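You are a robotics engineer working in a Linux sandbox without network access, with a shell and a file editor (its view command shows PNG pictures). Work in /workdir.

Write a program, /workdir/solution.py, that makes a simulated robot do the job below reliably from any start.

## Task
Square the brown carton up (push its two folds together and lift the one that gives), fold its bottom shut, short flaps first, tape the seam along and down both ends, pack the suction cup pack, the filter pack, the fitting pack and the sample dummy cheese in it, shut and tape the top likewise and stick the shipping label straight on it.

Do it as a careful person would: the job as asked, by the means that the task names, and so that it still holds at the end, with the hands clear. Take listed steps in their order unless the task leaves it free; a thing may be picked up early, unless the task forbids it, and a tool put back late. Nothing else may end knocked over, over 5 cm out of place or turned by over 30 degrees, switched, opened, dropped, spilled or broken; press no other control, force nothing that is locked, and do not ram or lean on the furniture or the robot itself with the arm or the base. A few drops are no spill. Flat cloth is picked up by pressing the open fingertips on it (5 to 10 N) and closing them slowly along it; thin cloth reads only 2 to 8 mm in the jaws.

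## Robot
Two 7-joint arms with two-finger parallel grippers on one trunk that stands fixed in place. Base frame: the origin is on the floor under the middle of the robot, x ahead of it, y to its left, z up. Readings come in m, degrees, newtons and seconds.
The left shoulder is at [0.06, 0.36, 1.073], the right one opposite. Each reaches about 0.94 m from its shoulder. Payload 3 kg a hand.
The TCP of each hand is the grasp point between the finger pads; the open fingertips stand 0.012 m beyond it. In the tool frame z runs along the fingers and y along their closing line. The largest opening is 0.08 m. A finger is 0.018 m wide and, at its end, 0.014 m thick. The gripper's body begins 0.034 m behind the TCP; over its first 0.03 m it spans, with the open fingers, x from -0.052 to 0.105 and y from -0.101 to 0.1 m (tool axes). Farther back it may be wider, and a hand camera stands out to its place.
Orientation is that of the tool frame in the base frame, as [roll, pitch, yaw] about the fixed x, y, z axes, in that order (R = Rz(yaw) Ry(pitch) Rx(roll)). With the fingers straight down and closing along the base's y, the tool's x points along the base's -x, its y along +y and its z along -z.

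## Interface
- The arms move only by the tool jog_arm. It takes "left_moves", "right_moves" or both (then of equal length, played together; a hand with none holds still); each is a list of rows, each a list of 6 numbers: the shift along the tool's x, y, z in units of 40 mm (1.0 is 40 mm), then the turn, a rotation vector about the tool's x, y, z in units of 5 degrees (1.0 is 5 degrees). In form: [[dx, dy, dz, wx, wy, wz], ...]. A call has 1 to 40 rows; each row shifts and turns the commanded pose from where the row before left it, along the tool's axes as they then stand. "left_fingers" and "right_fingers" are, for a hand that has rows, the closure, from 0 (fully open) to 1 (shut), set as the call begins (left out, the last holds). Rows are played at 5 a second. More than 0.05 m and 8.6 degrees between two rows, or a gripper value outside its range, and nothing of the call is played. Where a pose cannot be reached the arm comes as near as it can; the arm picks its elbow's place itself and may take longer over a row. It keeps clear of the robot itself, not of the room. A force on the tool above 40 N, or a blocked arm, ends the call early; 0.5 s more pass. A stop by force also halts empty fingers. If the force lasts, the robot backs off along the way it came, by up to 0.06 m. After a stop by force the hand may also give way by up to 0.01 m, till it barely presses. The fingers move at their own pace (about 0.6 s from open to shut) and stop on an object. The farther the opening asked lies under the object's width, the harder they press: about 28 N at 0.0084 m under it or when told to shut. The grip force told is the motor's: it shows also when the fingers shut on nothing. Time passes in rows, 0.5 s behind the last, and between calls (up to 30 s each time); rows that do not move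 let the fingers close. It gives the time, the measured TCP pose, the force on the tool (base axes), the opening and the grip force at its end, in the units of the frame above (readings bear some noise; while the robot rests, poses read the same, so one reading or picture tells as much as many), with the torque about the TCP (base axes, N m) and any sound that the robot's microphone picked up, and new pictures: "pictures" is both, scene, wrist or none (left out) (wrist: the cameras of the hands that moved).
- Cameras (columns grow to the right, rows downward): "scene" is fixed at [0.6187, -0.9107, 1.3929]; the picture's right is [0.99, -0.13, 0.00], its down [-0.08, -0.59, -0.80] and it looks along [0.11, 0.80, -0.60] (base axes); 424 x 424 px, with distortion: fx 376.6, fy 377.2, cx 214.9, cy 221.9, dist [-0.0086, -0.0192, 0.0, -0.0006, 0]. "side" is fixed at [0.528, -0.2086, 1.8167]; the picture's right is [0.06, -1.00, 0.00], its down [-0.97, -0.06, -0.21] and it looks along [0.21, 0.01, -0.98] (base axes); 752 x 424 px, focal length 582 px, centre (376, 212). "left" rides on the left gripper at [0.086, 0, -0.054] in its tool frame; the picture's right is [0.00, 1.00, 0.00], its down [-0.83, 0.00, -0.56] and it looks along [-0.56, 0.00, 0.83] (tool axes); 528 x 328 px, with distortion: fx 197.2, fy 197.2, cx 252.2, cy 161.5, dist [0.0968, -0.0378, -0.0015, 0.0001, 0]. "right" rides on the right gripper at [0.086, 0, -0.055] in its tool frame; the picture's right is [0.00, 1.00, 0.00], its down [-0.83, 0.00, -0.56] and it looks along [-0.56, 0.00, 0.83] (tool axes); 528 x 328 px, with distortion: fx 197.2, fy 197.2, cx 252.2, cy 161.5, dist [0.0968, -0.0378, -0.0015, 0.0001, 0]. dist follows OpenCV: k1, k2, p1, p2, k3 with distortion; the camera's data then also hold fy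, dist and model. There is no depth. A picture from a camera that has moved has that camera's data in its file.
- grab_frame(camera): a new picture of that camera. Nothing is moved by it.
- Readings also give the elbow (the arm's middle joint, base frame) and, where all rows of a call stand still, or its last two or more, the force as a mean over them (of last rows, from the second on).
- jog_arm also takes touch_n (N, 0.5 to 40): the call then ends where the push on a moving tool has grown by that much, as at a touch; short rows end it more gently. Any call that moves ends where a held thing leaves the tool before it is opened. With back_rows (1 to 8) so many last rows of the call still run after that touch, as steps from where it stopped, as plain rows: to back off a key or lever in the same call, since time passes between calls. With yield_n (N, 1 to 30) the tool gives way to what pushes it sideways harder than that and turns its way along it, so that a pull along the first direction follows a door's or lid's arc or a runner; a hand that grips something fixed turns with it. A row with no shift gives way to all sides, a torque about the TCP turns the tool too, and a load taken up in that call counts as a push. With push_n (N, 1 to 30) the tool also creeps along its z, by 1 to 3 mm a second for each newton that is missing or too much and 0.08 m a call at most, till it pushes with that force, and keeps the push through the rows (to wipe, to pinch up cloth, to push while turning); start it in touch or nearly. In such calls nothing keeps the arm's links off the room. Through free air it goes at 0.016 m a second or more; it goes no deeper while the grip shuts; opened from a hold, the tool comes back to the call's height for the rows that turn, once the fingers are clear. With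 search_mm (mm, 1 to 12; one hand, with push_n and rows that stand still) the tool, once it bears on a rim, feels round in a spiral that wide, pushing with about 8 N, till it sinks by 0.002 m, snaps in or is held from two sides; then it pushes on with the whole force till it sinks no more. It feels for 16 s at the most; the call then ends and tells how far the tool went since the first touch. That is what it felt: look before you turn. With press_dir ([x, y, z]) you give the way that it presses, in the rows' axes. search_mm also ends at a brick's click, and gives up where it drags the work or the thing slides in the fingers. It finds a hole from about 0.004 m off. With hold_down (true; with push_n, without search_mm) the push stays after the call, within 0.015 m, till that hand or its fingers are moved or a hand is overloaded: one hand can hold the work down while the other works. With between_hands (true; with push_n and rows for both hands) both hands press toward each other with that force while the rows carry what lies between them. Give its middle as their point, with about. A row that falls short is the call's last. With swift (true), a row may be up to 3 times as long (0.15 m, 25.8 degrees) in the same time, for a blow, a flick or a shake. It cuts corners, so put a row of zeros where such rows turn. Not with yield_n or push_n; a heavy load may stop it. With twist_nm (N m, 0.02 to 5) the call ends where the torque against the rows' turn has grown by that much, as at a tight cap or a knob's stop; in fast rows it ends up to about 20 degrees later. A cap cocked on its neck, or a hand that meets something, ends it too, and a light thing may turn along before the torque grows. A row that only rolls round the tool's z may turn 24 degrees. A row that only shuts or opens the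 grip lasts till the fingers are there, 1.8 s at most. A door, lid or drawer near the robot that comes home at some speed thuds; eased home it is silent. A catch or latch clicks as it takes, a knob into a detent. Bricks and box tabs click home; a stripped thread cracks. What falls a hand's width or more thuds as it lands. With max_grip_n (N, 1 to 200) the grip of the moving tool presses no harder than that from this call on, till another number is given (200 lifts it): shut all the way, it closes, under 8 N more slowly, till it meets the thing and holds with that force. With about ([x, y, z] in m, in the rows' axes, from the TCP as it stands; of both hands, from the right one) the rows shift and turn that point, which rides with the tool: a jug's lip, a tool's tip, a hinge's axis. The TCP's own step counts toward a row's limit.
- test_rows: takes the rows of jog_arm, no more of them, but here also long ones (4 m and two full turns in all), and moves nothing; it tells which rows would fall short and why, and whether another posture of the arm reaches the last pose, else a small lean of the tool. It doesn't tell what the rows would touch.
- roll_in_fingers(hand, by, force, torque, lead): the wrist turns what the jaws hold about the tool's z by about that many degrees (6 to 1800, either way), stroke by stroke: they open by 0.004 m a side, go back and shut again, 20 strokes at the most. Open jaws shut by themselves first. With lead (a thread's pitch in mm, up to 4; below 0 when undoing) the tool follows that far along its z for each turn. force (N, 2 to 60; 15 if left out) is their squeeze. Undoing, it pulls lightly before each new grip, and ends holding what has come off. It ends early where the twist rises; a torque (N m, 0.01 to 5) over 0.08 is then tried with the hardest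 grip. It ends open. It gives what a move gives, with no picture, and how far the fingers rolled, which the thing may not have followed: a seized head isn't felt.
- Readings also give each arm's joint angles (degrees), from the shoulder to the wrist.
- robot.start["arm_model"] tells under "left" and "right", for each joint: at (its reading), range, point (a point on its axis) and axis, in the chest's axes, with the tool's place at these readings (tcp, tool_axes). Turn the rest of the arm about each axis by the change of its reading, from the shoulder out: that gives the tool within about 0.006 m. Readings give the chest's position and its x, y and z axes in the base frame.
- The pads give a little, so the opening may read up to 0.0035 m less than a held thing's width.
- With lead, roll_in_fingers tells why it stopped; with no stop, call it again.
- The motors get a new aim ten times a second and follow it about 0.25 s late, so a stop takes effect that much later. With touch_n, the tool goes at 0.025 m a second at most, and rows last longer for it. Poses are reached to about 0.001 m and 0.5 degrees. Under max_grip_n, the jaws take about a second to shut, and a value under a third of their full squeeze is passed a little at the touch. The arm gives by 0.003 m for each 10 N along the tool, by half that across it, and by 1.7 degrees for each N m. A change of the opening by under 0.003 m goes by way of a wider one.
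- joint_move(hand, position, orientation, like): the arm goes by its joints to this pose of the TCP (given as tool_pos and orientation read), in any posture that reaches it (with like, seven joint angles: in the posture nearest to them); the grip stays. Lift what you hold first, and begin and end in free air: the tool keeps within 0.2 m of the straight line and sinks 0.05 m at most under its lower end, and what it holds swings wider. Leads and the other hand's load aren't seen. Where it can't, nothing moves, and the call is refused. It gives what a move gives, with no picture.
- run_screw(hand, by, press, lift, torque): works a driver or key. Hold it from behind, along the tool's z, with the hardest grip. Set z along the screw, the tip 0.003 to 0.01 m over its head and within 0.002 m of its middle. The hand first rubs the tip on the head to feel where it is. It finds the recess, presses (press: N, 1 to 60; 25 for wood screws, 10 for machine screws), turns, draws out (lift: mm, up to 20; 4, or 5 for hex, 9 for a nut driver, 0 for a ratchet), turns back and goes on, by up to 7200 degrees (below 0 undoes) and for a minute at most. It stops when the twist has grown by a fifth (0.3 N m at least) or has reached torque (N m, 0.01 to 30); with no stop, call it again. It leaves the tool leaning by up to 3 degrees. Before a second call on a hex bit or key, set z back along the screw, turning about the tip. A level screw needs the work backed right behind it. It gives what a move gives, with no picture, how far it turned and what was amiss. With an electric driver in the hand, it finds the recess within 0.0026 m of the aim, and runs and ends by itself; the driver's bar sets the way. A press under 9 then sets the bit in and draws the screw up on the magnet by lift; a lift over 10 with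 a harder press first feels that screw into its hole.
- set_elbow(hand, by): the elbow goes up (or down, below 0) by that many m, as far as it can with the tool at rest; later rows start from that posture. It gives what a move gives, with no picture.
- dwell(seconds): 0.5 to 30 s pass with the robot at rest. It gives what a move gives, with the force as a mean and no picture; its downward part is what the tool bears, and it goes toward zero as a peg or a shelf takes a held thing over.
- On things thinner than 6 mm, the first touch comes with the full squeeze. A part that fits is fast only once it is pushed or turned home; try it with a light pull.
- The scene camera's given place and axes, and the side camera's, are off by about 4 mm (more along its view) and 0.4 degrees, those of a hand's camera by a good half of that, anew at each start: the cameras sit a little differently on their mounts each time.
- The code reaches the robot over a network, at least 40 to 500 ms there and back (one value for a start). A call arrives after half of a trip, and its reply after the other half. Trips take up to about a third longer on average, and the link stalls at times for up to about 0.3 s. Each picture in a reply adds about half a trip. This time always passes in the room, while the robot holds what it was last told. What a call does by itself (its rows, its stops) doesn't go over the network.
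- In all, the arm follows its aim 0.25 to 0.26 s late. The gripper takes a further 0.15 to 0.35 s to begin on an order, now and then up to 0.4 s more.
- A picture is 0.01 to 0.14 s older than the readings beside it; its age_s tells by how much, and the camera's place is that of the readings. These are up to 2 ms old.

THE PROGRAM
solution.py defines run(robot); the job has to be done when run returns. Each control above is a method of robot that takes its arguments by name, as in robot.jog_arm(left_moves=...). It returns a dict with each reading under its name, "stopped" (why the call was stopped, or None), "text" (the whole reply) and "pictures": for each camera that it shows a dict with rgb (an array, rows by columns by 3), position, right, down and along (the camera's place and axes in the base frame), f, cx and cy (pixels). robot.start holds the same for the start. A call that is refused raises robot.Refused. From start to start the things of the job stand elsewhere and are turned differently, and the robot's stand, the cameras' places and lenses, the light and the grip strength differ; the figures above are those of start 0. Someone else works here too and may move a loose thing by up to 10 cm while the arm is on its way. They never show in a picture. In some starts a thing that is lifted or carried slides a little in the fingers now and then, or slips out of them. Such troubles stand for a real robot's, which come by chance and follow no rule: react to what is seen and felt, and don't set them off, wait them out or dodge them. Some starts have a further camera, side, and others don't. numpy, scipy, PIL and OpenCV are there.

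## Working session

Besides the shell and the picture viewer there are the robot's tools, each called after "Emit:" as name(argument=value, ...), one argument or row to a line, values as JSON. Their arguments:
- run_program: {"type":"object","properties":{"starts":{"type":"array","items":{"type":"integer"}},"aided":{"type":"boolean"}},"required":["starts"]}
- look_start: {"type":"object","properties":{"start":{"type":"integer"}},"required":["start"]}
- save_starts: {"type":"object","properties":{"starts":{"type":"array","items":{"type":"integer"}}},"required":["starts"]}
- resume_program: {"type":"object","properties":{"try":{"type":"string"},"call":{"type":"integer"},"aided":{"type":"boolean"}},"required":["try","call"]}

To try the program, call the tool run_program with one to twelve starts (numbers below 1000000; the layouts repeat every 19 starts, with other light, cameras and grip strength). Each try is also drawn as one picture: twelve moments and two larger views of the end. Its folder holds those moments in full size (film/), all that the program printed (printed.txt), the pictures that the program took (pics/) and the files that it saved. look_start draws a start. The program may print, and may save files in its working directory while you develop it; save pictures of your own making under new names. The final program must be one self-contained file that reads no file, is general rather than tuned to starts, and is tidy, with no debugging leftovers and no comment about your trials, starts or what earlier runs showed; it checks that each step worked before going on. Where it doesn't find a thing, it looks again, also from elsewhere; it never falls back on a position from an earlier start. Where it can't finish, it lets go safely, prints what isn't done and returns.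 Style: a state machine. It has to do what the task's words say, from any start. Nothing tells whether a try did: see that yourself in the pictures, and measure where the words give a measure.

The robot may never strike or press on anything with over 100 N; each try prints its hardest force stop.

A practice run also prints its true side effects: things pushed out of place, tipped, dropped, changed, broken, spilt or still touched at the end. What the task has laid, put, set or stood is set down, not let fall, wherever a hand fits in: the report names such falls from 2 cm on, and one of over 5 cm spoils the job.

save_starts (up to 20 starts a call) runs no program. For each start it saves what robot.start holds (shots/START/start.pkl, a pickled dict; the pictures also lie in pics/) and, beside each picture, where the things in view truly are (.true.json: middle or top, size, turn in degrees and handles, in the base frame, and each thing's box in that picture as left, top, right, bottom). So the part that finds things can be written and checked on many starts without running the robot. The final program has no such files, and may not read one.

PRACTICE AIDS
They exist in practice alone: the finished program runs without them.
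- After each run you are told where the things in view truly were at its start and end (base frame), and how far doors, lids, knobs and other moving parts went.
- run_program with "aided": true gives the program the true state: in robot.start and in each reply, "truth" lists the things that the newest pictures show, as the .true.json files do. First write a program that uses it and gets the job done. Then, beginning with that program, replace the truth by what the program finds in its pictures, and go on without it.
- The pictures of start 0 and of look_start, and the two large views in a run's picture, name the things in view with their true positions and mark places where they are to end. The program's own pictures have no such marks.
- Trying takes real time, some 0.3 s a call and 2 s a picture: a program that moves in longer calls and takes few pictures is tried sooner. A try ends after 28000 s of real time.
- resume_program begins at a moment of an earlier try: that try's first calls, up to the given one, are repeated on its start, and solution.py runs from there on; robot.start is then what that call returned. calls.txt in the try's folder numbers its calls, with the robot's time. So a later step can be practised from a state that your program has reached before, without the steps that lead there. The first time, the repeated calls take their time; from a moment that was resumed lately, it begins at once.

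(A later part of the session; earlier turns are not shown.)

Emit:
run_program(
  starts=[211,212,213,214,215,216,217,218,219,220,221,222],
)

```text
start 211: the program ran to its end; ended at 1052 s after 420 calls; force stops 0; side effects: none; picture: runs/082_start211/film.png
truly, at the start (base frame, m): brown carton middle [0.665, -0.135, 0.742], turned -91.0 degrees; suction cup pack middle [0.629, 0.198, 0.758], turned 148.0 degrees; brown carton inside top [0.623, -0.134, 0.818], turned -91.0 degrees; filter pack middle [0.646, 0.057, 0.76], turned 95.0 degrees; fitting pack middle [0.74, 0.186, 0.754], turned 160.0 degrees; sample dummy cheese middle [0.776, 0.021, 0.758], turned -95.0 degrees; shipping label middle [0.87, 0.115, 0.815], turned -90.0 degrees; brown carton back bottom flap middle [0.576, -0.283, 0.751], turned to 0.0 degrees (shut 90.0, open 0.0); brown carton right bottom flap middle [0.58, -0.313, 0.744], turned to -0.0 degrees (shut 90.0, open 0.0); brown carton front bottom flap middle [0.579, -0.133, 0.742], turned to 0.0 degrees (shut 90.0, open 0.0); brown carton left bottom flap middle [0.584, -0.103, 0.748], turned to 0.0 degrees (shut 90.0, open 0.0); brown carton back wall middle [0.663, -0.285, 0.751], turned to 178.0 degrees (shut 90.0, open 0.0); brown carton right wall middle [0.662, -0.315, 0.744], turned to 2.0 degrees (shut 90.0, open 0.0); brown carton left wall middle [0.666, -0.105, 0.748], turned to 2.0 degrees (shut 90.0, open 0.0); label feeder middle [0.896, 0.115, 0.777], turned -90.0 degrees; brown carton back top flap middle [0.749, -0.286, 0.751], turned to 0.0 degrees (shut 90.0, open 0.0)
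truly, at the end (base frame, m): brown carton middle [0.706, -0.287, 0.79], turned 179.0 degrees; suction cup pack middle [0.754, -0.209, 0.765], turned -1.0 degrees; brown carton inside top [0.706, -0.21, 0.748], turned 179.0 degrees; filter pack middle [0.664, -0.207, 0.767], turned 179.0 degrees; fitting pack middle [0.663, -0.21, 0.801], turned 179.0 degrees; sample dummy cheese middle [0.744, -0.209, 0.801], turned -133.0 degrees; shipping label middle [0.694, -0.237, 0.84], turned -91.0 degrees; blue tape gun middle [0.741, -0.586, 0.769], turned 10.0 degrees; label feeder middle [0.896, 0.115, 0.777], turned -90.0 degrees; brown carton front top flap middle [0.706, -0.249, 0.838], turned to 90.1 degrees (shut 90.0, open 0.0); brown carton back top flap middle [0.7, -0.171, 0.838], turned to 90.0 degrees (shut 90.0, open 0.0); brown carton back wall middle [0.701, -0.133, 0.79], turned to 92.4 degrees (shut 90.0, open 0.0)
truly, parts that move: brown carton back bottom flap turns from 90 (shut) to 0 (open) degrees: 0 at the start, -108.9 to 90.3 on the way, 90 at the end; brown carton right bottom flap turns from 90 (shut) to 0 (open) degrees: -0 at the start, -2.5 to 111.4 on the way, 89.7 at the end; brown carton front bottom flap turns from 90 (shut) to 0 (open) degrees: 0 at the start, -108.7 to 90.3 on the way, 90 at the end; brown carton left bottom flap turns from 90 (shut) to 0 (open) degrees: 0 at the start, -4.4 to 106.7 on the way, 89.7 at the end; brown carton back wall turns from 90 (shut) to 0 (open) degrees: 178 at the start, 45.9 to 178 on the way, 92.4 at the end; brown carton right wall turns from 90 (shut) to 0 (open) degrees: 2 at the start, 2 to 134.1 on the way, 87.6 at the end; brown carton left wall turns from 90 (shut) to 0 (open) degrees: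 2 at the start, 2 to 134.1 on the way, 87.6 at the end; brown carton back top flap turns from 90 (shut) to 0 (open) degrees: 0 at the start, -108 to 90.3 on the way, 90 at the end
aim_gun: stopped in row 11 (right hand): the held thing left the tool; the commanded pose is now the measured one
pack: stopped in row 6 (left hand): the held thing left the tool; the commanded pose is now the measured one
pack: stopped in row 4 (right hand): the held thing left the tool; the commanded pose is now the measured one
The job is done.

start 212: the program ran to its end; ended at 946 s after 394 calls; force stops 0; side effects: none; picture: runs/082_start212/film.png
truly, at the start (base frame, m): brown carton middle [0.727, -0.324, 0.742], turned -89.0 degrees; suction cup pack middle [0.686, 0.18, 0.758], turned -13.0 degrees; brown carton inside top [0.685, -0.324, 0.818], turned -89.0 degrees; filter pack middle [0.685, -0.067, 0.76], turned 39.0 degrees; fitting pack middle [0.615, 0.025, 0.754], turned 11.0 degrees; sample dummy cheese middle [0.865, -0.163, 0.758], turned 12.0 degrees; shipping label middle [0.866, 0.069, 0.815], turned -90.0 degrees; brown carton back bottom flap middle [0.642, -0.475, 0.751], turned to 0.0 degrees (shut 90.0, open 0.0); brown carton front bottom flap middle [0.64, -0.325, 0.742], turned to 0.0 degrees (shut 90.0, open 0.0); brown carton left bottom flap middle [0.644, -0.295, 0.748], turned to 0.0 degrees (shut 90.0, open 0.0); brown carton right bottom flap middle [0.646, -0.505, 0.744], turned to -0.0 degrees (shut 90.0, open 0.0); brown carton back wall middle [0.728, -0.474, 0.751], turned to 178.0 degrees (shut 90.0, open 0.0); brown carton left wall middle [0.726, -0.294, 0.748], turned to 2.0 degrees (shut 90.0, open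 0.0); brown carton right wall middle [0.729, -0.504, 0.744], turned to 2.0 degrees (shut 90.0, open 0.0); label feeder middle [0.892, 0.069, 0.777], turned -90.0 degrees; brown carton left top flap middle [0.809, -0.293, 0.748], turned to 0.0 degrees (shut 90.0, open 0.0)
truly, at the end (base frame, m): brown carton middle [0.698, -0.29, 0.79], turned 179.0 degrees; suction cup pack middle [0.743, -0.21, 0.765], turned 179.0 degrees; brown carton inside top [0.7, -0.213, 0.748], turned 179.0 degrees; filter pack middle [0.658, -0.212, 0.767], turned 179.0 degrees; fitting pack middle [0.655, -0.211, 0.801], turned 178.0 degrees; sample dummy cheese middle [0.736, -0.214, 0.801], turned -56.0 degrees; shipping label middle [0.69, -0.242, 0.84], turned -91.0 degrees; blue tape gun middle [0.758, -0.667, 0.769], turned 23.0 degrees; label feeder middle [0.892, 0.069, 0.777], turned -90.0 degrees; brown carton front top flap middle [0.699, -0.252, 0.838], turned to 90.1 degrees (shut 90.0, open 0.0); brown carton back top flap middle [0.694, -0.174, 0.838], turned to 90.1 degrees (shut 90.0, open 0.0); brown carton back wall middle [0.695, -0.136, 0.79], turned to 92.5 degrees (shut 90.0, open 0.0)
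truly, parts that move: brown carton back bottom flap turns from 90 (shut) to 0 (open) degrees: 0 at the start, -107.8 to 90.3 on the way, 90 at the end; brown carton front bottom flap turns from 90 (shut) to 0 (open) degrees: 0 at the start, -108.6 to 90.3 on the way, 90 at the end; brown carton left bottom flap turns from 90 (shut) to 0 (open) degrees: 0 at the start, -5.2 to 107.7 on the way, 89.7 at the end; brown carton right bottom flap turns from 90 (shut) to 0 (open) degrees: -0 at the start, -1.7 to 107.5 on the way, 89.7 at the end; brown carton back wall turns from 90 (shut) to 0 (open) degrees: 178 at the start, 46.5 to 178 on the way, 92.5 at the end; brown carton left wall turns from 90 (shut) to 0 (open) degrees: 2 at the start, 2 to 133.5 on the way, 87.5 at the end; brown carton right wall turns from 90 (shut) to 0 (open) degrees: 2 at the start, 2 to 133.5 on the way, 87.5 at the end; brown carton left top flap turns from 90 (shut) to 0 (open) degrees: 0 at the start, 0 to 98.3 on the way, 89.8 at the end
The job is done.

start 213: the program ran to its end; ended at 1243 s after 464 calls; force stops 0; side effects: none; picture: runs/082_start213/film.png
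truly, at the start (base frame, m): brown carton middle [0.765, -0.155, 0.742], turned -90.0 degrees; suction cup pack middle [0.804, 0.127, 0.758], turned -67.0 degrees; brown carton inside top [0.723, -0.155, 0.818], turned -90.0 degrees; filter pack middle [0.618, 0.145, 0.76], turned 139.0 degrees; fitting pack middle [0.732, 0.249, 0.754], turned -126.0 degrees; sample dummy cheese middle [0.737, 0.01, 0.758], turned -75.0 degrees; shipping label middle [0.92, 0.115, 0.815], turned -90.0 degrees; brown carton front bottom flap middle [0.679, -0.155, 0.742], turned to 0.0 degrees (shut 90.0, open 0.0); brown carton left bottom flap middle [0.683, -0.125, 0.748], turned to 0.0 degrees (shut 90.0, open 0.0); brown carton back bottom flap middle [0.679, -0.305, 0.751], turned to 0.0 degrees (shut 90.0, open 0.0); brown carton right bottom flap middle [0.682, -0.335, 0.744], turned to -0.0 degrees (shut 90.0, open 0.0); label feeder middle [0.946, 0.115, 0.777], turned -90.0 degrees; brown carton left wall middle [0.765, -0.125, 0.748], turned to 2.0 degrees (shut 90.0, open 0.0); brown carton back wall middle [0.765, -0.305, 0.751], turned to 178.0 degrees (shut 90.0, open 0.0); brown carton right wall middle [0.765, -0.336, 0.744], turned to 2.0 degrees (shut 90.0, open 0.0)
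truly, at the end (base frame, m): brown carton middle [0.69, -0.284, 0.79], turned -180.0 degrees; suction cup pack middle [0.733, -0.208, 0.765], turned 179.0 degrees; brown carton inside top [0.689, -0.208, 0.748], turned -180.0 degrees; filter pack middle [0.649, -0.206, 0.767], turned -178.0 degrees; fitting pack middle [0.645, -0.205, 0.801], turned 0.0 degrees; sample dummy cheese middle [0.725, -0.205, 0.801], turned -21.0 degrees; shipping label middle [0.68, -0.238, 0.84], turned -90.0 degrees; blue tape gun middle [0.793, -0.588, 0.769], turned 10.0 degrees; label feeder middle [0.946, 0.115, 0.777], turned -90.0 degrees; brown carton back top flap middle [0.685, -0.169, 0.838], turned to 90.0 degrees (shut 90.0, open 0.0); brown carton back wall middle [0.684, -0.131, 0.79], turned to 91.7 degrees (shut 90.0, open 0.0); brown carton front top flap middle [0.689, -0.246, 0.838], turned to 90.1 degrees (shut 90.0, open 0.0)
truly, parts that move: brown carton front bottom flap turns from 90 (shut) to 0 (open) degrees: 0 at the start, -108.4 to 90.3 on the way, 90 at the end; brown carton left bottom flap turns from 90 (shut) to 0 (open) degrees: 0 at the start, -5.7 to 109.8 on the way, 89.7 at the end; brown carton back bottom flap turns from 90 (shut) to 0 (open) degrees: 0 at the start, -108.8 to 90.3 on the way, 90 at the end; brown carton right bottom flap turns from 90 (shut) to 0 (open) degrees: -0 at the start, -1.4 to 112 on the way, 89.7 at the end; brown carton left wall turns from 90 (shut) to 0 (open) degrees: 2 at the start, 2 to 133.5 on the way, 88.3 at the end; brown carton back wall turns from 90 (shut) to 0 (open) degrees: 178 at the start, 46.5 to 178 on the way, 91.7 at the end; brown carton right wall turns from 90 (shut) to 0 (open) degrees: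 2 at the start, 2 to 133.5 on the way, 88.3 at the end; brown carton back top flap turns from 90 (shut) to 0 (open) degrees: 0 at the start, -111.5 to 90.3 on the way, 90 at the end
take_gun: stopped in row 9 (right hand): the held thing left the tool; the commanded pose is now the measured one
aim_gun: stopped in row 11 (right hand): the held thing left the tool; the commanded pose is now the measured one
The job is done.

start 214: the program ran to its end; ended at 1009 s after 423 calls; force stops 0; side effects: none; picture: runs/082_start214/film.png
truly, at the start (base frame, m): brown carton middle [0.792, -0.293, 0.742], turned -117.0 degrees; suction cup pack middle [0.705, -0.095, 0.758], turned 110.0 degrees; brown carton inside top [0.754, -0.274, 0.818], turned -117.0 degrees; filter pack middle [0.836, -0.098, 0.76], turned -46.0 degrees; fitting pack middle [0.708, 0.104, 0.754], turned 67.0 degrees; sample dummy cheese middle [0.659, 0.009, 0.758], turned -37.0 degrees; shipping label middle [0.825, 0.05, 0.815], turned -64.0 degrees; brown carton back bottom flap middle [0.648, -0.389, 0.751], turned to 0.0 degrees (shut 90.0, open 0.0); brown carton right bottom flap middle [0.638, -0.417, 0.744], turned to -0.0 degrees (shut 90.0, open 0.0); label feeder middle [0.849, 0.061, 0.777], turned -64.0 degrees; brown carton back wall middle [0.725, -0.427, 0.751], turned to 178.0 degrees (shut 90.0, open 0.0); brown carton front bottom flap middle [0.715, -0.255, 0.742], turned to 0.0 degrees (shut 90.0, open 0.0); brown carton left bottom flap middle [0.732, -0.229, 0.748], turned to 0.0 degrees (shut 90.0, open 0.0); brown carton back top flap middle [0.802, -0.466, 0.751], turned to 0.0 degrees (shut 90.0, open 0.0); brown carton left wall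 middle [0.806, -0.266, 0.748], turned to 2.0 degrees (shut 90.0, open 0.0); brown carton front top flap middle [0.869, -0.332, 0.742], turned to 0.0 degrees (shut 90.0, open 0.0)
truly, at the end (base frame, m): brown carton middle [0.69, -0.289, 0.79], turned 179.0 degrees; suction cup pack middle [0.74, -0.212, 0.765], turned -2.0 degrees; brown carton inside top [0.692, -0.212, 0.748], turned 179.0 degrees; filter pack middle [0.65, -0.209, 0.767], turned 179.0 degrees; fitting pack middle [0.648, -0.21, 0.801], turned 179.0 degrees; sample dummy cheese middle [0.728, -0.214, 0.801], turned 30.0 degrees; shipping label middle [0.681, -0.24, 0.84], turned -91.0 degrees; label feeder middle [0.849, 0.061, 0.777], turned -64.0 degrees; blue tape gun middle [0.833, -0.7, 0.769], turned -2.0 degrees; brown carton back top flap middle [0.687, -0.173, 0.838], turned to 90.1 degrees (shut 90.0, open 0.0); brown carton back wall middle [0.688, -0.135, 0.79], turned to 92.4 degrees (shut 90.0, open 0.0); brown carton front top flap middle [0.691, -0.25, 0.838], turned to 90.1 degrees (shut 90.0, open 0.0)
truly, parts that move: brown carton back bottom flap turns from 90 (shut) to 0 (open) degrees: 0 at the start, -111.8 to 90.3 on the way, 90 at the end; brown carton right bottom flap turns from 90 (shut) to 0 (open) degrees: -0 at the start, -1.9 to 111.2 on the way, 89.7 at the end; brown carton back wall turns from 90 (shut) to 0 (open) degrees: 178 at the start, 45.3 to 178 on the way, 92.4 at the end; brown carton front bottom flap turns from 90 (shut) to 0 (open) degrees: 0 at the start, -109 to 90.3 on the way, 90 at the end; brown carton left bottom flap turns from 90 (shut) to 0 (open) degrees: 0 at the start, -5.6 to 107.5 on the way, 89.7 at the end; brown carton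 back top flap turns from 90 (shut) to 0 (open) degrees: 0 at the start, -108.9 to 90.3 on the way, 90.1 at the end; brown carton left wall turns from 90 (shut) to 0 (open) degrees: 2 at the start, 2 to 134.7 on the way, 87.6 at the end; brown carton front top flap turns from 90 (shut) to 0 (open) degrees: 0 at the start, -107.7 to 90.3 on the way, 90.1 at the end
The job is done.

start 215: the program ran to its end; ended at 584 s after 237 calls; force stops 0; side effects: none; picture: runs/082_start215/film.png
truly, at the start (base frame, m): brown carton middle [0.665, -0.257, 0.742], turned -95.0 degrees; suction cup pack middle [0.634, -0.067, 0.758], turned 103.0 degrees; brown carton inside top [0.623, -0.254, 0.818], turned -95.0 degrees; filter pack middle [0.664, 0.062, 0.76], turned -31.0 degrees; fitting pack middle [0.847, 0.071, 0.754], turned 32.0 degrees; sample dummy cheese middle [0.689, 0.159, 0.758], turned 175.0 degrees; shipping label middle [0.824, -0.052, 0.815], turned -95.0 degrees; brown carton left bottom flap middle [0.585, -0.22, 0.748], turned to 0.0 degrees (shut 90.0, open 0.0); brown carton front bottom flap middle [0.579, -0.25, 0.742], turned to 0.0 degrees (shut 90.0, open 0.0); brown carton back bottom flap middle [0.566, -0.399, 0.751], turned to 0.0 degrees (shut 90.0, open 0.0); brown carton left wall middle [0.668, -0.227, 0.748], turned to 2.0 degrees (shut 90.0, open 0.0); brown carton back wall middle [0.653, -0.407, 0.751], turned to 178.0 degrees (shut 90.0, open 0.0); brown carton left top flap middle [0.75, -0.234, 0.748], turned to 0.0 degrees (shut 90.0, open 0.0); brown carton front top flap middle [0.751, -0.265, 0.742], turned to 0.0 degrees (shut 90.0, open 0.0); brown carton back top flap middle [0.739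, -0.414, 0.751], turned to 0.0 degrees (shut 90.0, open 0.0)
truly, at the end (base frame, m): brown carton middle [0.685, -0.312, 0.864], turned 0.0 degrees; suction cup pack middle [0.59, 0.0, 0.758], turned 111.0 degrees; brown carton inside top [0.685, -0.236, 0.906], turned 0.0 degrees; filter pack middle [0.664, 0.062, 0.76], turned -31.0 degrees; fitting pack middle [0.821, 0.113, 0.754], turned 32.0 degrees; sample dummy cheese middle [0.689, 0.159, 0.758], turned 175.0 degrees; shipping label middle [0.824, -0.052, 0.815], turned -95.0 degrees; brown carton front bottom flap middle [0.685, -0.274, 0.912], turned to 90.2 degrees (shut 90.0, open 0.0); blue tape gun middle [0.802, -0.741, 0.769], turned 2.0 degrees; brown carton back wall middle [0.691, -0.159, 0.864], turned to 92.3 degrees (shut 90.0, open 0.0); brown carton left bottom flap middle [0.619, -0.237, 0.908], turned to 89.9 degrees (shut 90.0, open 0.0); brown carton back bottom flap middle [0.691, -0.197, 0.912], turned to 90.2 degrees (shut 90.0, open 0.0); brown carton right bottom flap middle [0.756, -0.234, 0.908], turned to 89.9 degrees (shut 90.0, open 0.0); brown carton front top flap middle [0.685, -0.312, 0.778], turned to 0.6 degrees (shut 90.0, open 0.0); label feeder middle [0.85, -0.054, 0.777], turned -95.0 degrees; brown carton left wall middle [0.581, -0.235, 0.864], turned to 87.7 degrees (shut 90.0, open 0.0)
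truly, parts that move: brown carton left bottom flap turns from 90 (shut) to 0 (open) degrees: 0 at the start, -4.6 to 108.5 on the way, 89.9 at the end; brown carton front bottom flap turns from 90 (shut) to 0 (open) degrees: 0 at the start, -108.6 to 90.3 on the way, 90.2 at the end; brown carton back bottom flap turns from 90 (shut) to 0 (open) degrees: 0 at the start, -106.6 to 90.3 on the way, 90.2 at the end; brown carton left wall turns from 90 (shut) to 0 (open) degrees: 2 at the start, 2 to 134.8 on the way, 87.7 at the end; brown carton back wall turns from 90 (shut) to 0 (open) degrees: 178 at the start, 45.2 to 178 on the way, 92.3 at the end; brown carton left top flap turns from 90 (shut) to 0 (open) degrees: 0 at the start, 0 to 0 on the way, 0 at the end; brown carton front top flap turns from 90 (shut) to 0 (open) degrees: 0 at the start, -0.3 to 2.3 on the way, 0.6 at the end; brown carton back top flap turns from 90 (shut) to 0 (open) degrees: 0 at the start, -1.2 to 5.8 on the way, 1.8 at the end
check_tape: tape is missing from the seam or from an end
see_seam: the carton has moved under the left hand
see_seam: the carton has moved under the left hand
see_seam: the carton has moved under the left hand
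see_seam: the carton has moved under the left hand
Not done: shut and tape its bottom; pack the suction cup pack; pack the filter pack; pack the fitting pack; pack the sample dummy cheese; shut and tape its top; stick the label on

start 216: the program ran to its end; ended at 293 s after 101 calls; force stops 0; side effects: none; picture: runs/082_start216/film.png
truly, at the start (base frame, m): brown carton middle [0.704, -0.207, 0.742], turned -58.0 degrees; suction cup pack middle [0.599, 0.212, 0.758], turned 96.0 degrees; brown carton inside top [0.668, -0.229, 0.818], turned -58.0 degrees; filter pack middle [0.658, -0.037, 0.76], turned 18.0 degrees; fitting pack middle [0.664, 0.085, 0.754], turned -16.0 degrees; sample dummy cheese middle [0.765, 0.033, 0.758], turned 11.0 degrees; shipping label middle [0.894, 0.159, 0.815], turned -115.0 degrees; brown carton left bottom flap middle [0.618, -0.225, 0.748], turned to 0.0 degrees (shut 90.0, open 0.0); brown carton front bottom flap middle [0.631, -0.253, 0.742], turned to 0.0 degrees (shut 90.0, open 0.0); brown carton left wall middle [0.688, -0.181, 0.748], turned to 2.0 degrees (shut 90.0, open 0.0); brown carton back bottom flap middle [0.711, -0.379, 0.751], turned to 0.0 degrees (shut 90.0, open 0.0); brown carton left top flap middle [0.757, -0.137, 0.748], turned to 0.0 degrees (shut 90.0, open 0.0); brown carton right bottom flap middle [0.73, -0.403, 0.744], turned to -0.0 degrees (shut 90.0, open 0.0); brown carton back wall middle [0.784, -0.333, 0.751], turned to 178.0 degrees (shut 90.0, open 0.0); brown carton front top flap middle [0.777, -0.16, 0.742], turned to 0.0 degrees (shut 90.0, open 0.0)
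truly, at the end (base frame, m): brown carton middle [0.679, -0.101, 0.864], turned 5.0 degrees; suction cup pack middle [0.599, 0.212, 0.758], turned 96.0 degrees; brown carton inside top [0.672, -0.024, 0.906], turned 5.0 degrees; filter pack middle [0.623, 0.066, 0.76], turned 5.0 degrees; fitting pack middle [0.666, 0.106, 0.754], turned -29.0 degrees; sample dummy cheese middle [0.761, 0.078, 0.758], turned 15.0 degrees; shipping label middle [0.894, 0.159, 0.815], turned -115.0 degrees; brown carton back bottom flap middle [0.677, 0.063, 0.948], turned to -15.7 degrees (shut 90.0, open 0.0); brown carton back wall middle [0.678, 0.053, 0.863], turned to 95.0 degrees (shut 90.0, open 0.0); brown carton right bottom flap middle [0.782, -0.014, 0.946], turned to 3.4 degrees (shut 90.0, open 0.0); brown carton left bottom flap middle [0.571, -0.033, 0.946], turned to -1.5 degrees (shut 90.0, open 0.0); brown carton right wall middle [0.785, -0.014, 0.864], turned to 85.0 degrees (shut 90.0, open 0.0); brown carton left wall middle [0.572, -0.034, 0.864], turned to 85.0 degrees (shut 90.0, open 0.0); brown carton front bottom flap middle [0.68, -0.118, 0.946], turned to -26.9 degrees (shut 90.0, open 0.0); brown carton back top flap middle [0.678, 0.047, 0.777], turned to 8.0 degrees (shut 90.0, open 0.0); blue tape gun middle [0.761, -0.588, 0.769], turned 0.0 degrees
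truly, parts that move: brown carton left bottom flap turns from 90 (shut) to 0 (open) degrees: 0 at the start, -5.6 to 0 on the way, -1.5 at the end; brown carton front bottom flap turns from 90 (shut) to 0 (open) degrees: 0 at the start, -28.2 to 0.6 on the way, -26.9 at the end; brown carton left wall turns from 90 (shut) to 0 (open) degrees: 2 at the start, 2 to 135 on the way, 85 at the end; brown carton back bottom flap turns from 90 (shut) to 0 (open) degrees: 0 at the start, -16.9 to 0.7 on the way, -15.7 at the end; brown carton left top flap turns from 90 (shut) to 0 (open) degrees: 0 at the start, 0 to 0 on the way, 0 at the end; brown carton right bottom flap turns from 90 (shut) to 0 (open) degrees: -0 at the start, -1.3 to 15.6 on the way, 3.4 at the end; brown carton back wall turns from 90 (shut) to 0 (open) degrees: 178 at the start, 45 to 178 on the way, 95 at the end; brown carton front top flap turns from 90 (shut) to 0 (open) degrees: 0 at the start, -1.2 to 0.3 on the way, -0.7 at the end
clear_room: a hand met something on its way in
spread_flaps: a long flap was missed
spread_flaps: a long flap was missed
spread_flaps: a long flap was missed
spread_flaps: a long flap was missed
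Not done: shut and tape its bottom; pack the suction cup pack; pack the filter pack; pack the fitting pack; pack the sample dummy cheese; shut and tape its top; stick the label on

start 217: the program ran to its end; ended at 1106 s after 390 calls; force stops 0; side effects: none; picture: runs/082_start217/film.png
truly, at the start (base frame, m): brown carton middle [0.665, -0.262, 0.742], turned -52.0 degrees; suction cup pack middle [0.64, 0.188, 0.758], turned -123.0 degrees; brown carton inside top [0.631, -0.287, 0.818], turned -52.0 degrees; filter pack middle [0.684, 0.03, 0.76], turned 83.0 degrees; fitting pack middle [0.778, 0.196, 0.754], turned 148.0 degrees; sample dummy cheese middle [0.794, -0.097, 0.758], turned 168.0 degrees; shipping label middle [0.852, 0.049, 0.815], turned -98.0 degrees; brown carton left bottom flap middle [0.581, -0.288, 0.748], turned to 0.0 degrees (shut 90.0, open 0.0); brown carton front bottom flap middle [0.596, -0.314, 0.742], turned to 0.0 degrees (shut 90.0, open 0.0); brown carton left wall middle [0.646, -0.238, 0.748], turned to 2.0 degrees (shut 90.0, open 0.0); label feeder middle [0.878, 0.045, 0.777], turned -98.0 degrees; brown carton left top flap middle [0.712, -0.187, 0.748], turned to 0.0 degrees (shut 90.0, open 0.0); brown carton front top flap middle [0.733, -0.209, 0.742], turned to 0.0 degrees (shut 90.0, open 0.0); brown carton back bottom flap middle [0.688, -0.433, 0.751], turned to 0.0 degrees (shut 90.0, open 0.0); brown carton back wall middle [0.756, -0.38, 0.751], turned to 178.0 degrees (shut 90.0, open 0.0)
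truly, at the end (base frame, m): brown carton middle [0.701, -0.293, 0.79], turned 178.0 degrees; suction cup pack middle [0.744, -0.218, 0.765], turned 178.0 degrees; brown carton inside top [0.703, -0.216, 0.748], turned 178.0 degrees; filter pack middle [0.664, -0.213, 0.767], turned 0.0 degrees; fitting pack middle [0.661, -0.216, 0.801], turned 0.0 degrees; sample dummy cheese middle [0.738, -0.215, 0.801], turned 100.0 degrees; shipping label middle [0.695, -0.243, 0.84], turned -92.0 degrees; blue tape gun middle [0.771, -0.621, 0.769], turned 12.0 degrees; label feeder middle [0.878, 0.045, 0.777], turned -98.0 degrees; brown carton front top flap middle [0.702, -0.255, 0.838], turned to 90.1 degrees (shut 90.0, open 0.0); brown carton back top flap middle [0.699, -0.177, 0.838], turned to 90.0 degrees (shut 90.0, open 0.0); brown carton back wall middle [0.7, -0.139, 0.79], turned to 92.3 degrees (shut 90.0, open 0.0)
truly, parts that move: brown carton left bottom flap turns from 90 (shut) to 0 (open) degrees: 0 at the start, -5.3 to 108.9 on the way, 89.7 at the end; brown carton front bottom flap turns from 90 (shut) to 0 (open) degrees: 0 at the start, -110.8 to 90.3 on the way, 90 at the end; brown carton left wall turns from 90 (shut) to 0 (open) degrees: 2 at the start, 2 to 133.1 on the way, 87.7 at the end; brown carton left top flap turns from 90 (shut) to 0 (open) degrees: 0 at the start, 0 to 96.1 on the way, 89.8 at the end; brown carton front top flap turns from 90 (shut) to 0 (open) degrees: 0 at the start, -111.1 to 90.3 on the way, 90.1 at the end; brown carton back bottom flap turns from 90 (shut) to 0 (open) degrees: 0 at the start, -106 to 90.3 on the way, 90 at the end; brown carton back wall turns from 90 (shut) to 0 (open) degrees: 178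 at the start, 46.9 to 178 on the way, 92.3 at the end; brown carton back top flap turns from 90 (shut) to 0 (open) degrees: 0 at the start, -107 to 90.3 on the way, 90 at the end
The job is done.

start 218: the program ran to its end; ended at 963 s after 374 calls; force stops 0; side effects: none; picture: runs/082_start218/film.png
truly, at the start (base frame, m): brown carton middle [0.695, -0.123, 0.742], turned -72.0 degrees; suction cup pack middle [0.607, 0.221, 0.758], turned -87.0 degrees; brown carton inside top [0.654, -0.136, 0.818], turned -72.0 degrees; filter pack middle [0.799, 0.219, 0.76], turned -42.0 degrees; fitting pack middle [0.731, 0.108, 0.754], turned -4.0 degrees; sample dummy cheese middle [0.602, 0.067, 0.758], turned -93.0 degrees; shipping label middle [0.907, 0.152, 0.815], turned -114.0 degrees; brown carton back bottom flap middle [0.659, -0.292, 0.751], turned to 0.0 degrees (shut 90.0, open 0.0); brown carton front bottom flap middle [0.612, -0.15, 0.742], turned to 0.0 degrees (shut 90.0, open 0.0); brown carton left bottom flap middle [0.607, -0.12, 0.748], turned to 0.0 degrees (shut 90.0, open 0.0); brown carton right bottom flap middle [0.672, -0.32, 0.744], turned to -0.0 degrees (shut 90.0, open 0.0); brown carton back wall middle [0.741, -0.266, 0.751], turned to 178.0 degrees (shut 90.0, open 0.0); brown carton left wall middle [0.685, -0.095, 0.748], turned to 2.0 degrees (shut 90.0, open 0.0); brown carton right wall middle [0.751, -0.294, 0.744], turned to 2.0 degrees (shut 90.0, open 0.0); brown carton back top flap middle [0.823, -0.239, 0.751], turned to 0.0 degrees (shut 90.0, open 0.0); brown carton left top flap middle [0.764, -0.069, 0.748], turned to 0.0 degrees (shut 90.0, open 0.0)
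truly, at the end (base frame, m): brown carton middle [0.7, -0.269, 0.79], turned 180.0 degrees; suction cup pack middle [0.747, -0.191, 0.765], turned -180.0 degrees; brown carton inside top [0.7, -0.192, 0.748], turned 180.0 degrees; filter pack middle [0.658, -0.19, 0.767], turned 0.0 degrees; fitting pack middle [0.656, -0.193, 0.801], turned -179.0 degrees; sample dummy cheese middle [0.737, -0.192, 0.801], turned -153.0 degrees; shipping label middle [0.692, -0.222, 0.84], turned -91.0 degrees; blue tape gun middle [0.757, -0.488, 0.769], turned 16.0 degrees; label feeder middle [0.93, 0.141, 0.777], turned -114.0 degrees; brown carton back top flap middle [0.696, -0.154, 0.838], turned to 90.0 degrees (shut 90.0, open 0.0); brown carton back wall middle [0.696, -0.116, 0.79], turned to 91.7 degrees (shut 90.0, open 0.0); small round dummy cheese middle [0.718, -0.882, 0.771], turned -69.0 degrees; small round dummy cheese middle [0.801, -0.882, 0.771], turned 153.0 degrees; brown carton front top flap middle [0.7, -0.231, 0.838], turned to 90.1 degrees (shut 90.0, open 0.0)
truly, parts that move: brown carton back bottom flap turns from 90 (shut) to 0 (open) degrees: 0 at the start, -109.2 to 90.3 on the way, 90 at the end; brown carton front bottom flap turns from 90 (shut) to 0 (open) degrees: 0 at the start, -109.4 to 90.3 on the way, 90 at the end; brown carton left bottom flap turns from 90 (shut) to 0 (open) degrees: 0 at the start, -5.3 to 109 on the way, 89.7 at the end; brown carton right bottom flap turns from 90 (shut) to 0 (open) degrees: -0 at the start, -1.3 to 112.5 on the way, 89.7 at the end; brown carton back wall turns from 90 (shut) to 0 (open) degrees: 178 at the start, 45.6 to 178 on the way, 91.7 at the end; brown carton left wall turns from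 90 (shut) to 0 (open) degrees: 2 at the start, 2 to 134.4 on the way, 88.3 at the end; brown carton right wall turns from 90 (shut) to 0 (open) degrees: 2 at the start, 2 to 134.4 on the way, 88.3 at the end; brown carton back top flap turns from 90 (shut) to 0 (open) degrees: 0 at the start, -106.6 to 90.3 on the way, 90 at the end
The job is done.

start 219: the program ran to its end; ended at 1132 s after 412 calls; force stops 0; side effects: none; picture: runs/082_start219/film.png
truly, at the start (base frame, m): suction cup pack middle [0.808, 0.021, 0.758], turned -81.0 degrees; brown carton inside top [0.65, -0.284, 0.818], turned -76.0 degrees; filter pack middle [0.668, -0.082, 0.76], turned 155.0 degrees; fitting pack middle [0.733, 0.198, 0.754], turned -6.0 degrees; sample dummy cheese middle [0.707, -0.002, 0.758], turned 12.0 degrees; shipping label middle [0.92, -0.097, 0.815], turned -50.0 degrees; brown carton left bottom flap middle [0.604, -0.264, 0.748], turned to 0.0 degrees (shut 90.0, open 0.0); brown carton front bottom flap middle [0.607, -0.294, 0.742], turned to 0.0 degrees (shut 90.0, open 0.0); brown carton back bottom flap middle [0.643, -0.44, 0.751], turned to 0.0 degrees (shut 90.0, open 0.0); brown carton left wall middle [0.684, -0.245, 0.748], turned to 2.0 degrees (shut 90.0, open 0.0); brown carton right bottom flap middle [0.654, -0.468, 0.744], turned to -0.0 degrees (shut 90.0, open 0.0); brown carton back wall middle [0.727, -0.42, 0.751], turned to 178.0 degrees (shut 90.0, open 0.0); brown carton right wall middle [0.734, -0.449, 0.744], turned to 2.0 degrees (shut 90.0, open 0.0); brown carton left top flap middle [0.764, -0.225, 0.748], turned to 0.0 degrees (shut 90.0, open 0.0); brown carton front top flap middle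 [0.775, -0.254, 0.742], turned to 0.0 degrees (shut 90.0, open 0.0); brown carton back top flap middle [0.81, -0.399, 0.751], turned to 0.0 degrees (shut 90.0, open 0.0)
truly, at the end (base frame, m): brown carton middle [0.702, -0.021, 0.79], turned 180.0 degrees; suction cup pack middle [0.748, 0.057, 0.765], turned 180.0 degrees; brown carton inside top [0.703, 0.056, 0.748], turned 180.0 degrees; filter pack middle [0.658, 0.058, 0.767], turned 180.0 degrees; fitting pack middle [0.661, 0.057, 0.801], turned -180.0 degrees; sample dummy cheese middle [0.741, 0.056, 0.801], turned 64.0 degrees; shipping label middle [0.691, 0.025, 0.84], turned -90.0 degrees; blue tape gun middle [0.777, -0.699, 0.769], turned 18.0 degrees; brown carton back top flap middle [0.697, 0.094, 0.838], turned to 89.9 degrees (shut 90.0, open 0.0); brown carton back wall middle [0.697, 0.133, 0.79], turned to 92.4 degrees (shut 90.0, open 0.0)
truly, parts that move: brown carton left bottom flap turns from 90 (shut) to 0 (open) degrees: 0 at the start, -5.8 to 105.8 on the way, 89.7 at the end; brown carton front bottom flap turns from 90 (shut) to 0 (open) degrees: 0 at the start, -108.5 to 90.3 on the way, 90 at the end; brown carton back bottom flap turns from 90 (shut) to 0 (open) degrees: 0 at the start, -108.9 to 90.3 on the way, 90 at the end; brown carton left wall turns from 90 (shut) to 0 (open) degrees: 2 at the start, 2 to 133.2 on the way, 87.6 at the end; brown carton right bottom flap turns from 90 (shut) to 0 (open) degrees: -0 at the start, -0.2 to 107.6 on the way, 89.7 at the end; brown carton back wall turns from 90 (shut) to 0 (open) degrees: 178 at the start, 46.8 to 178 on the way, 92.4 at the end; brown carton right wall turns from 90 (shut) to 0 (open) degrees: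 2 at the start, 2 to 133.2 on the way, 87.6 at the end; brown carton left top flap turns from 90 (shut) to 0 (open) degrees: 0 at the start, 0 to 100.2 on the way, 89.8 at the end
The job is done.

start 220: the program ran to its end; ended at 1063 s after 439 calls; force stops 0; side effects: none; picture: runs/082_start220/film.png
truly, at the start (base frame, m): brown carton middle [0.686, -0.232, 0.742], turned -72.0 degrees; suction cup pack middle [0.782, 0.138, 0.758], turned 78.0 degrees; brown carton inside top [0.646, -0.246, 0.818], turned -72.0 degrees; filter pack middle [0.713, -0.043, 0.76], turned 80.0 degrees; fitting pack middle [0.865, -0.016, 0.754], turned 12.0 degrees; sample dummy cheese middle [0.652, 0.159, 0.758], turned -41.0 degrees; shipping label middle [0.891, 0.094, 0.815], turned -93.0 degrees; brown carton left bottom flap middle [0.599, -0.23, 0.748], turned to 0.0 degrees (shut 90.0, open 0.0); brown carton front bottom flap middle [0.604, -0.26, 0.742], turned to 0.0 degrees (shut 90.0, open 0.0); brown carton back bottom flap middle [0.652, -0.402, 0.751], turned to 0.0 degrees (shut 90.0, open 0.0); brown carton left wall middle [0.677, -0.204, 0.748], turned to 2.0 degrees (shut 90.0, open 0.0); brown carton right bottom flap middle [0.665, -0.429, 0.744], turned to -0.0 degrees (shut 90.0, open 0.0); brown carton back wall middle [0.734, -0.375, 0.751], turned to 178.0 degrees (shut 90.0, open 0.0); brown carton right wall middle [0.743, -0.403, 0.744], turned to 2.0 degrees (shut 90.0, open 0.0); brown carton left top flap middle [0.755, -0.178, 0.748], turned to 0.0 degrees (shut 90.0, open 0.0); brown carton front top flap middle [0.768, -0.205, 0.742], turned to 0.0 degrees (shut 90.0, open 0.0)
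truly, at the end (base frame, m): brown carton middle [0.702, -0.286, 0.79], turned 180.0 degrees; suction cup pack middle [0.747, -0.21, 0.765], turned 0.0 degrees; brown carton inside top [0.702, -0.209, 0.748], turned 180.0 degrees; filter pack middle [0.658, -0.208, 0.767], turned 0.0 degrees; fitting pack middle [0.657, -0.208, 0.801], turned -180.0 degrees; sample dummy cheese middle [0.738, -0.208, 0.801], turned -71.0 degrees; shipping label middle [0.694, -0.24, 0.84], turned -90.0 degrees; blue tape gun middle [0.773, -0.613, 0.769], turned -11.0 degrees; label feeder middle [0.917, 0.093, 0.777], turned -93.0 degrees; brown carton front top flap middle [0.702, -0.248, 0.838], turned to 90.1 degrees (shut 90.0, open 0.0); brown carton back top flap middle [0.697, -0.171, 0.838], turned to 90.0 degrees (shut 90.0, open 0.0); brown carton back wall middle [0.697, -0.132, 0.79], turned to 92.2 degrees (shut 90.0, open 0.0)
truly, parts that move: brown carton left bottom flap turns from 90 (shut) to 0 (open) degrees: 0 at the start, -4.1 to 111.4 on the way, 89.7 at the end; brown carton front bottom flap turns from 90 (shut) to 0 (open) degrees: 0 at the start, -108.2 to 90.3 on the way, 90 at the end; brown carton back bottom flap turns from 90 (shut) to 0 (open) degrees: 0 at the start, -108.7 to 90.3 on the way, 90 at the end; brown carton left wall turns from 90 (shut) to 0 (open) degrees: 2 at the start, 2 to 134.2 on the way, 87.8 at the end; brown carton right bottom flap turns from 90 (shut) to 0 (open) degrees: -0 at the start, -2.8 to 111.6 on the way, 89.7 at the end; brown carton back wall turns from 90 (shut) to 0 (open) degrees: 178 at the start, 45.8 to 178 on the way, 92.2 at the end; brown carton right wall turns from 90 (shut) to 0 (open) degrees: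 2 at the start, 2 to 134.2 on the way, 87.8 at the end; brown carton left top flap turns from 90 (shut) to 0 (open) degrees: 0 at the start, 0 to 100.1 on the way, 89.8 at the end
clear_room: the left hand's jaws read 0.030 m instead of 0.042 m
while letting go: stopped in row 2 (left hand): the held thing left the tool; the commanded pose is now the measured one
return_gun: stopped in row 37 (right hand): the held thing left the tool; the commanded pose is now the measured one
return_gun: a pose was out of reach
return_gun: a pose was out of reach
return_gun: a pose was out of reach
return_gun: a pose was out of reach
while letting go: a pose was out of reach
pack: a hand met something on its way in
The job is done.

start 221: the program ran to its end; ended at 1026 s after 400 calls; force stops 0; side effects: none; picture: runs/082_start221/film.png
truly, at the start (base frame, m): brown carton middle [0.642, -0.248, 0.742], turned -76.0 degrees; suction cup pack middle [0.665, 0.19, 0.758], turned 158.0 degrees; brown carton inside top [0.601, -0.258, 0.818], turned -76.0 degrees; filter pack middle [0.655, -0.024, 0.76], turned -115.0 degrees; fitting pack middle [0.665, 0.096, 0.754], turned -35.0 degrees; sample dummy cheese middle [0.743, -0.059, 0.758], turned 159.0 degrees; shipping label middle [0.868, -0.026, 0.815], turned -95.0 degrees; brown carton back bottom flap middle [0.594, -0.414, 0.751], turned to 0.0 degrees (shut 90.0, open 0.0); brown carton front bottom flap middle [0.558, -0.268, 0.742], turned to 0.0 degrees (shut 90.0, open 0.0); brown carton left bottom flap middle [0.554, -0.238, 0.748], turned to 0.0 degrees (shut 90.0, open 0.0); brown carton back wall middle [0.677, -0.393, 0.751], turned to 178.0 degrees (shut 90.0, open 0.0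); brown carton left wall middle [0.634, -0.218, 0.748], turned to 2.0 degrees (shut 90.0, open 0.0); label feeder middle [0.894, -0.029, 0.777], turned -95.0 degrees; brown carton left top flap middle [0.714, -0.199, 0.748], turned to 0.0 degrees (shut 90.0, open 0.0); brown carton back top flap middle [0.761, -0.373, 0.751], turned to 0.0 degrees (shut 90.0, open 0.0); brown carton front top flap middle [0.725, -0.227, 0.742], turned to 0.0 degrees (shut 90.0, open 0.0)
truly, at the end (base frame, m): brown carton middle [0.702, -0.3, 0.79], turned 179.0 degrees; brown carton inside top [0.703, -0.223, 0.748], turned 179.0 degrees; filter pack middle [0.662, -0.221, 0.767], turned 179.0 degrees; fitting pack middle [0.662, -0.223, 0.801], turned 0.0 degrees; sample dummy cheese middle [0.739, -0.222, 0.801], turned -134.0 degrees; shipping label middle [0.694, -0.252, 0.84], turned -90.0 degrees; blue tape gun middle [0.753, -0.625, 0.769], turned -16.0 degrees; brown carton front top flap middle [0.702, -0.262, 0.838], turned to 90.1 degrees (shut 90.0, open 0.0); label feeder middle [0.894, -0.029, 0.777], turned -95.0 degrees; brown carton back wall middle [0.7, -0.147, 0.79], turned to 91.2 degrees (shut 90.0, open 0.0); brown carton back top flap middle [0.7, -0.185, 0.838], turned to 90.0 degrees (shut 90.0, open 0.0)
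truly, parts that move: brown carton back bottom flap turns from 90 (shut) to 0 (open) degrees: 0 at the start, -109.6 to 90.3 on the way, 90 at the end; brown carton front bottom flap turns from 90 (shut) to 0 (open) degrees: 0 at the start, -107.8 to 90.3 on the way, 90 at the end; brown carton left bottom flap turns from 90 (shut) to 0 (open) degrees: 0 at the start, -4.8 to 109.1 on the way, 89.7 at the end; brown carton back wall turns from 90 (shut) to 0 (open) degrees: 178 at the start, 45 to 178 on the way, 91.2 at the end; brown carton left wall turns from 90 (shut) to 0 (open) degrees: 2 at the start, 2 to 135 on the way, 88.8 at the end; brown carton left top flap turns from 90 (shut) to 0 (open) degrees: 0 at the start, 0 to 97.4 on the way, 89.8 at the end; brown carton back top flap turns from 90 (shut) to 0 (open) degrees: 0 at the start, -107.1 to 90.3 on the way, 90 at the end; brown carton front top flap turns from 90 (shut) to 0 (open) degrees: 0 at the start, -109 to 90.3 on the way, 90.1 at the end
clear_room: the left hand's jaws read 0.000 m instead of 0.050 m
The job is done.

start 222: the program ran to its end; ended at 1046 s after 430 calls; force stops 0; side effects: none; picture: runs/082_start222/film.png
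truly, at the start (base frame, m): brown carton middle [0.671, -0.153, 0.742], turned -91.0 degrees; suction cup pack middle [0.651, 0.006, 0.758], turned 170.0 degrees; brown carton inside top [0.629, -0.152, 0.818], turned -91.0 degrees; filter pack middle [0.663, 0.101, 0.76], turned 3.0 degrees; fitting pack middle [0.707, 0.178, 0.754], turned -33.0 degrees; sample dummy cheese middle [0.82, 0.076, 0.758], turned 52.0 degrees; shipping label middle [0.898, 0.204, 0.815], turned -73.0 degrees; brown carton back bottom flap middle [0.581, -0.301, 0.751], turned to 0.0 degrees (shut 90.0, open 0.0); brown carton back wall middle [0.667, -0.303, 0.751], turned to 178.0 degrees (shut 90.0, open 0.0); brown carton back top flap middle [0.754, -0.305, 0.751], turned to 0.0 degrees (shut 90.0, open 0.0); brown carton front bottom flap middle [0.585, -0.151, 0.742], turned to 0.0 degrees (shut 90.0, open 0.0); brown carton left bottom flap middle [0.589, -0.121, 0.748], turned to 0.0 degrees (shut 90.0, open 0.0); brown carton left wall middle [0.672, -0.123, 0.748], turned to 2.0 degrees (shut 90.0, open 0.0); brown carton front top flap middle [0.757, -0.155, 0.742], turned to 0.0 degrees (shut 90.0, open 0.0); brown carton left top flap middle [0.754, -0.125, 0.748], turned to 0.0 degrees (shut 90.0, open 0.0); label feeder middle [0.923, 0.212, 0.777], turned -73.0 degrees
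truly, at the end (base frame, m): brown carton middle [0.702, -0.289, 0.79], turned 180.0 degrees; suction cup pack middle [0.75, -0.215, 0.765], turned 180.0 degrees; brown carton inside top [0.703, -0.212, 0.748], turned 180.0 degrees; filter pack middle [0.666, -0.211, 0.767], turned 179.0 degrees; fitting pack middle [0.659, -0.21, 0.801], turned 0.0 degrees; sample dummy cheese middle [0.74, -0.21, 0.801], turned 93.0 degrees; shipping label middle [0.693, -0.24, 0.84], turned -90.0 degrees; blue tape gun middle [0.834, -0.545, 0.769], turned -4.0 degrees; label feeder middle [0.923, 0.212, 0.777], turned -73.0 degrees; small round dummy cheese middle [0.718, -0.882, 0.771], turned -69.0 degrees; brown carton front top flap middle [0.703, -0.251, 0.838], turned to 90.1 degrees (shut 90.0, open 0.0); brown carton back top flap middle [0.699, -0.174, 0.838], turned to 90.0 degrees (shut 90.0, open 0.0); brown carton back wall middle [0.699, -0.135, 0.79], turned to 91.6 degrees (shut 90.0, open 0.0); small round dummy cheese middle [0.801, -0.882, 0.771], turned 153.0 degrees
truly, parts that move: brown carton back bottom flap turns from 90 (shut) to 0 (open) degrees: 0 at the start, -107.7 to 90.3 on the way, 90 at the end; brown carton back wall turns from 90 (shut) to 0 (open) degrees: 178 at the start, 46.1 to 178 on the way, 91.6 at the end; brown carton back top flap turns from 90 (shut) to 0 (open) degrees: 0 at the start, -107.8 to 90.3 on the way, 90 at the end; brown carton front bottom flap turns from 90 (shut) to 0 (open) degrees: 0 at the start, -108.6 to 90.3 on the way, 90 at the end; brown carton left bottom flap turns from 90 (shut) to 0 (open) degrees: 0 at the start, -5.1 to 108.2 on the way, 89.7 at the end; brown carton left wall turns from 90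 (shut) to 0 (open) degrees: 2 at the start, 2 to 133.9 on the way, 88.4 at the end; brown carton front top flap turns from 90 (shut) to 0 (open) degrees: 0 at the start, -107.7 to 90.3 on the way, 90.1 at the end; brown carton left top flap turns from 90 (shut) to 0 (open) degrees: 0 at the start, 0 to 96.6 on the way, 89.8 at the end
clear_room: the left hand's jaws read 0.035 m instead of 0.046 m
while letting go: stopped in row 2 (left hand): the held thing left the tool; the commanded pose is now the measured one
clear_room: stopped in row 4 (left hand): the held thing left the tool; the commanded pose is now the measured one
pack: stopped in row 3 (left hand): the held thing left the tool; the commanded pose is now the measured one
pack: stopped in row 3 (right hand): the held thing left the tool; the commanded pose is now the measured one
The job is done.
```

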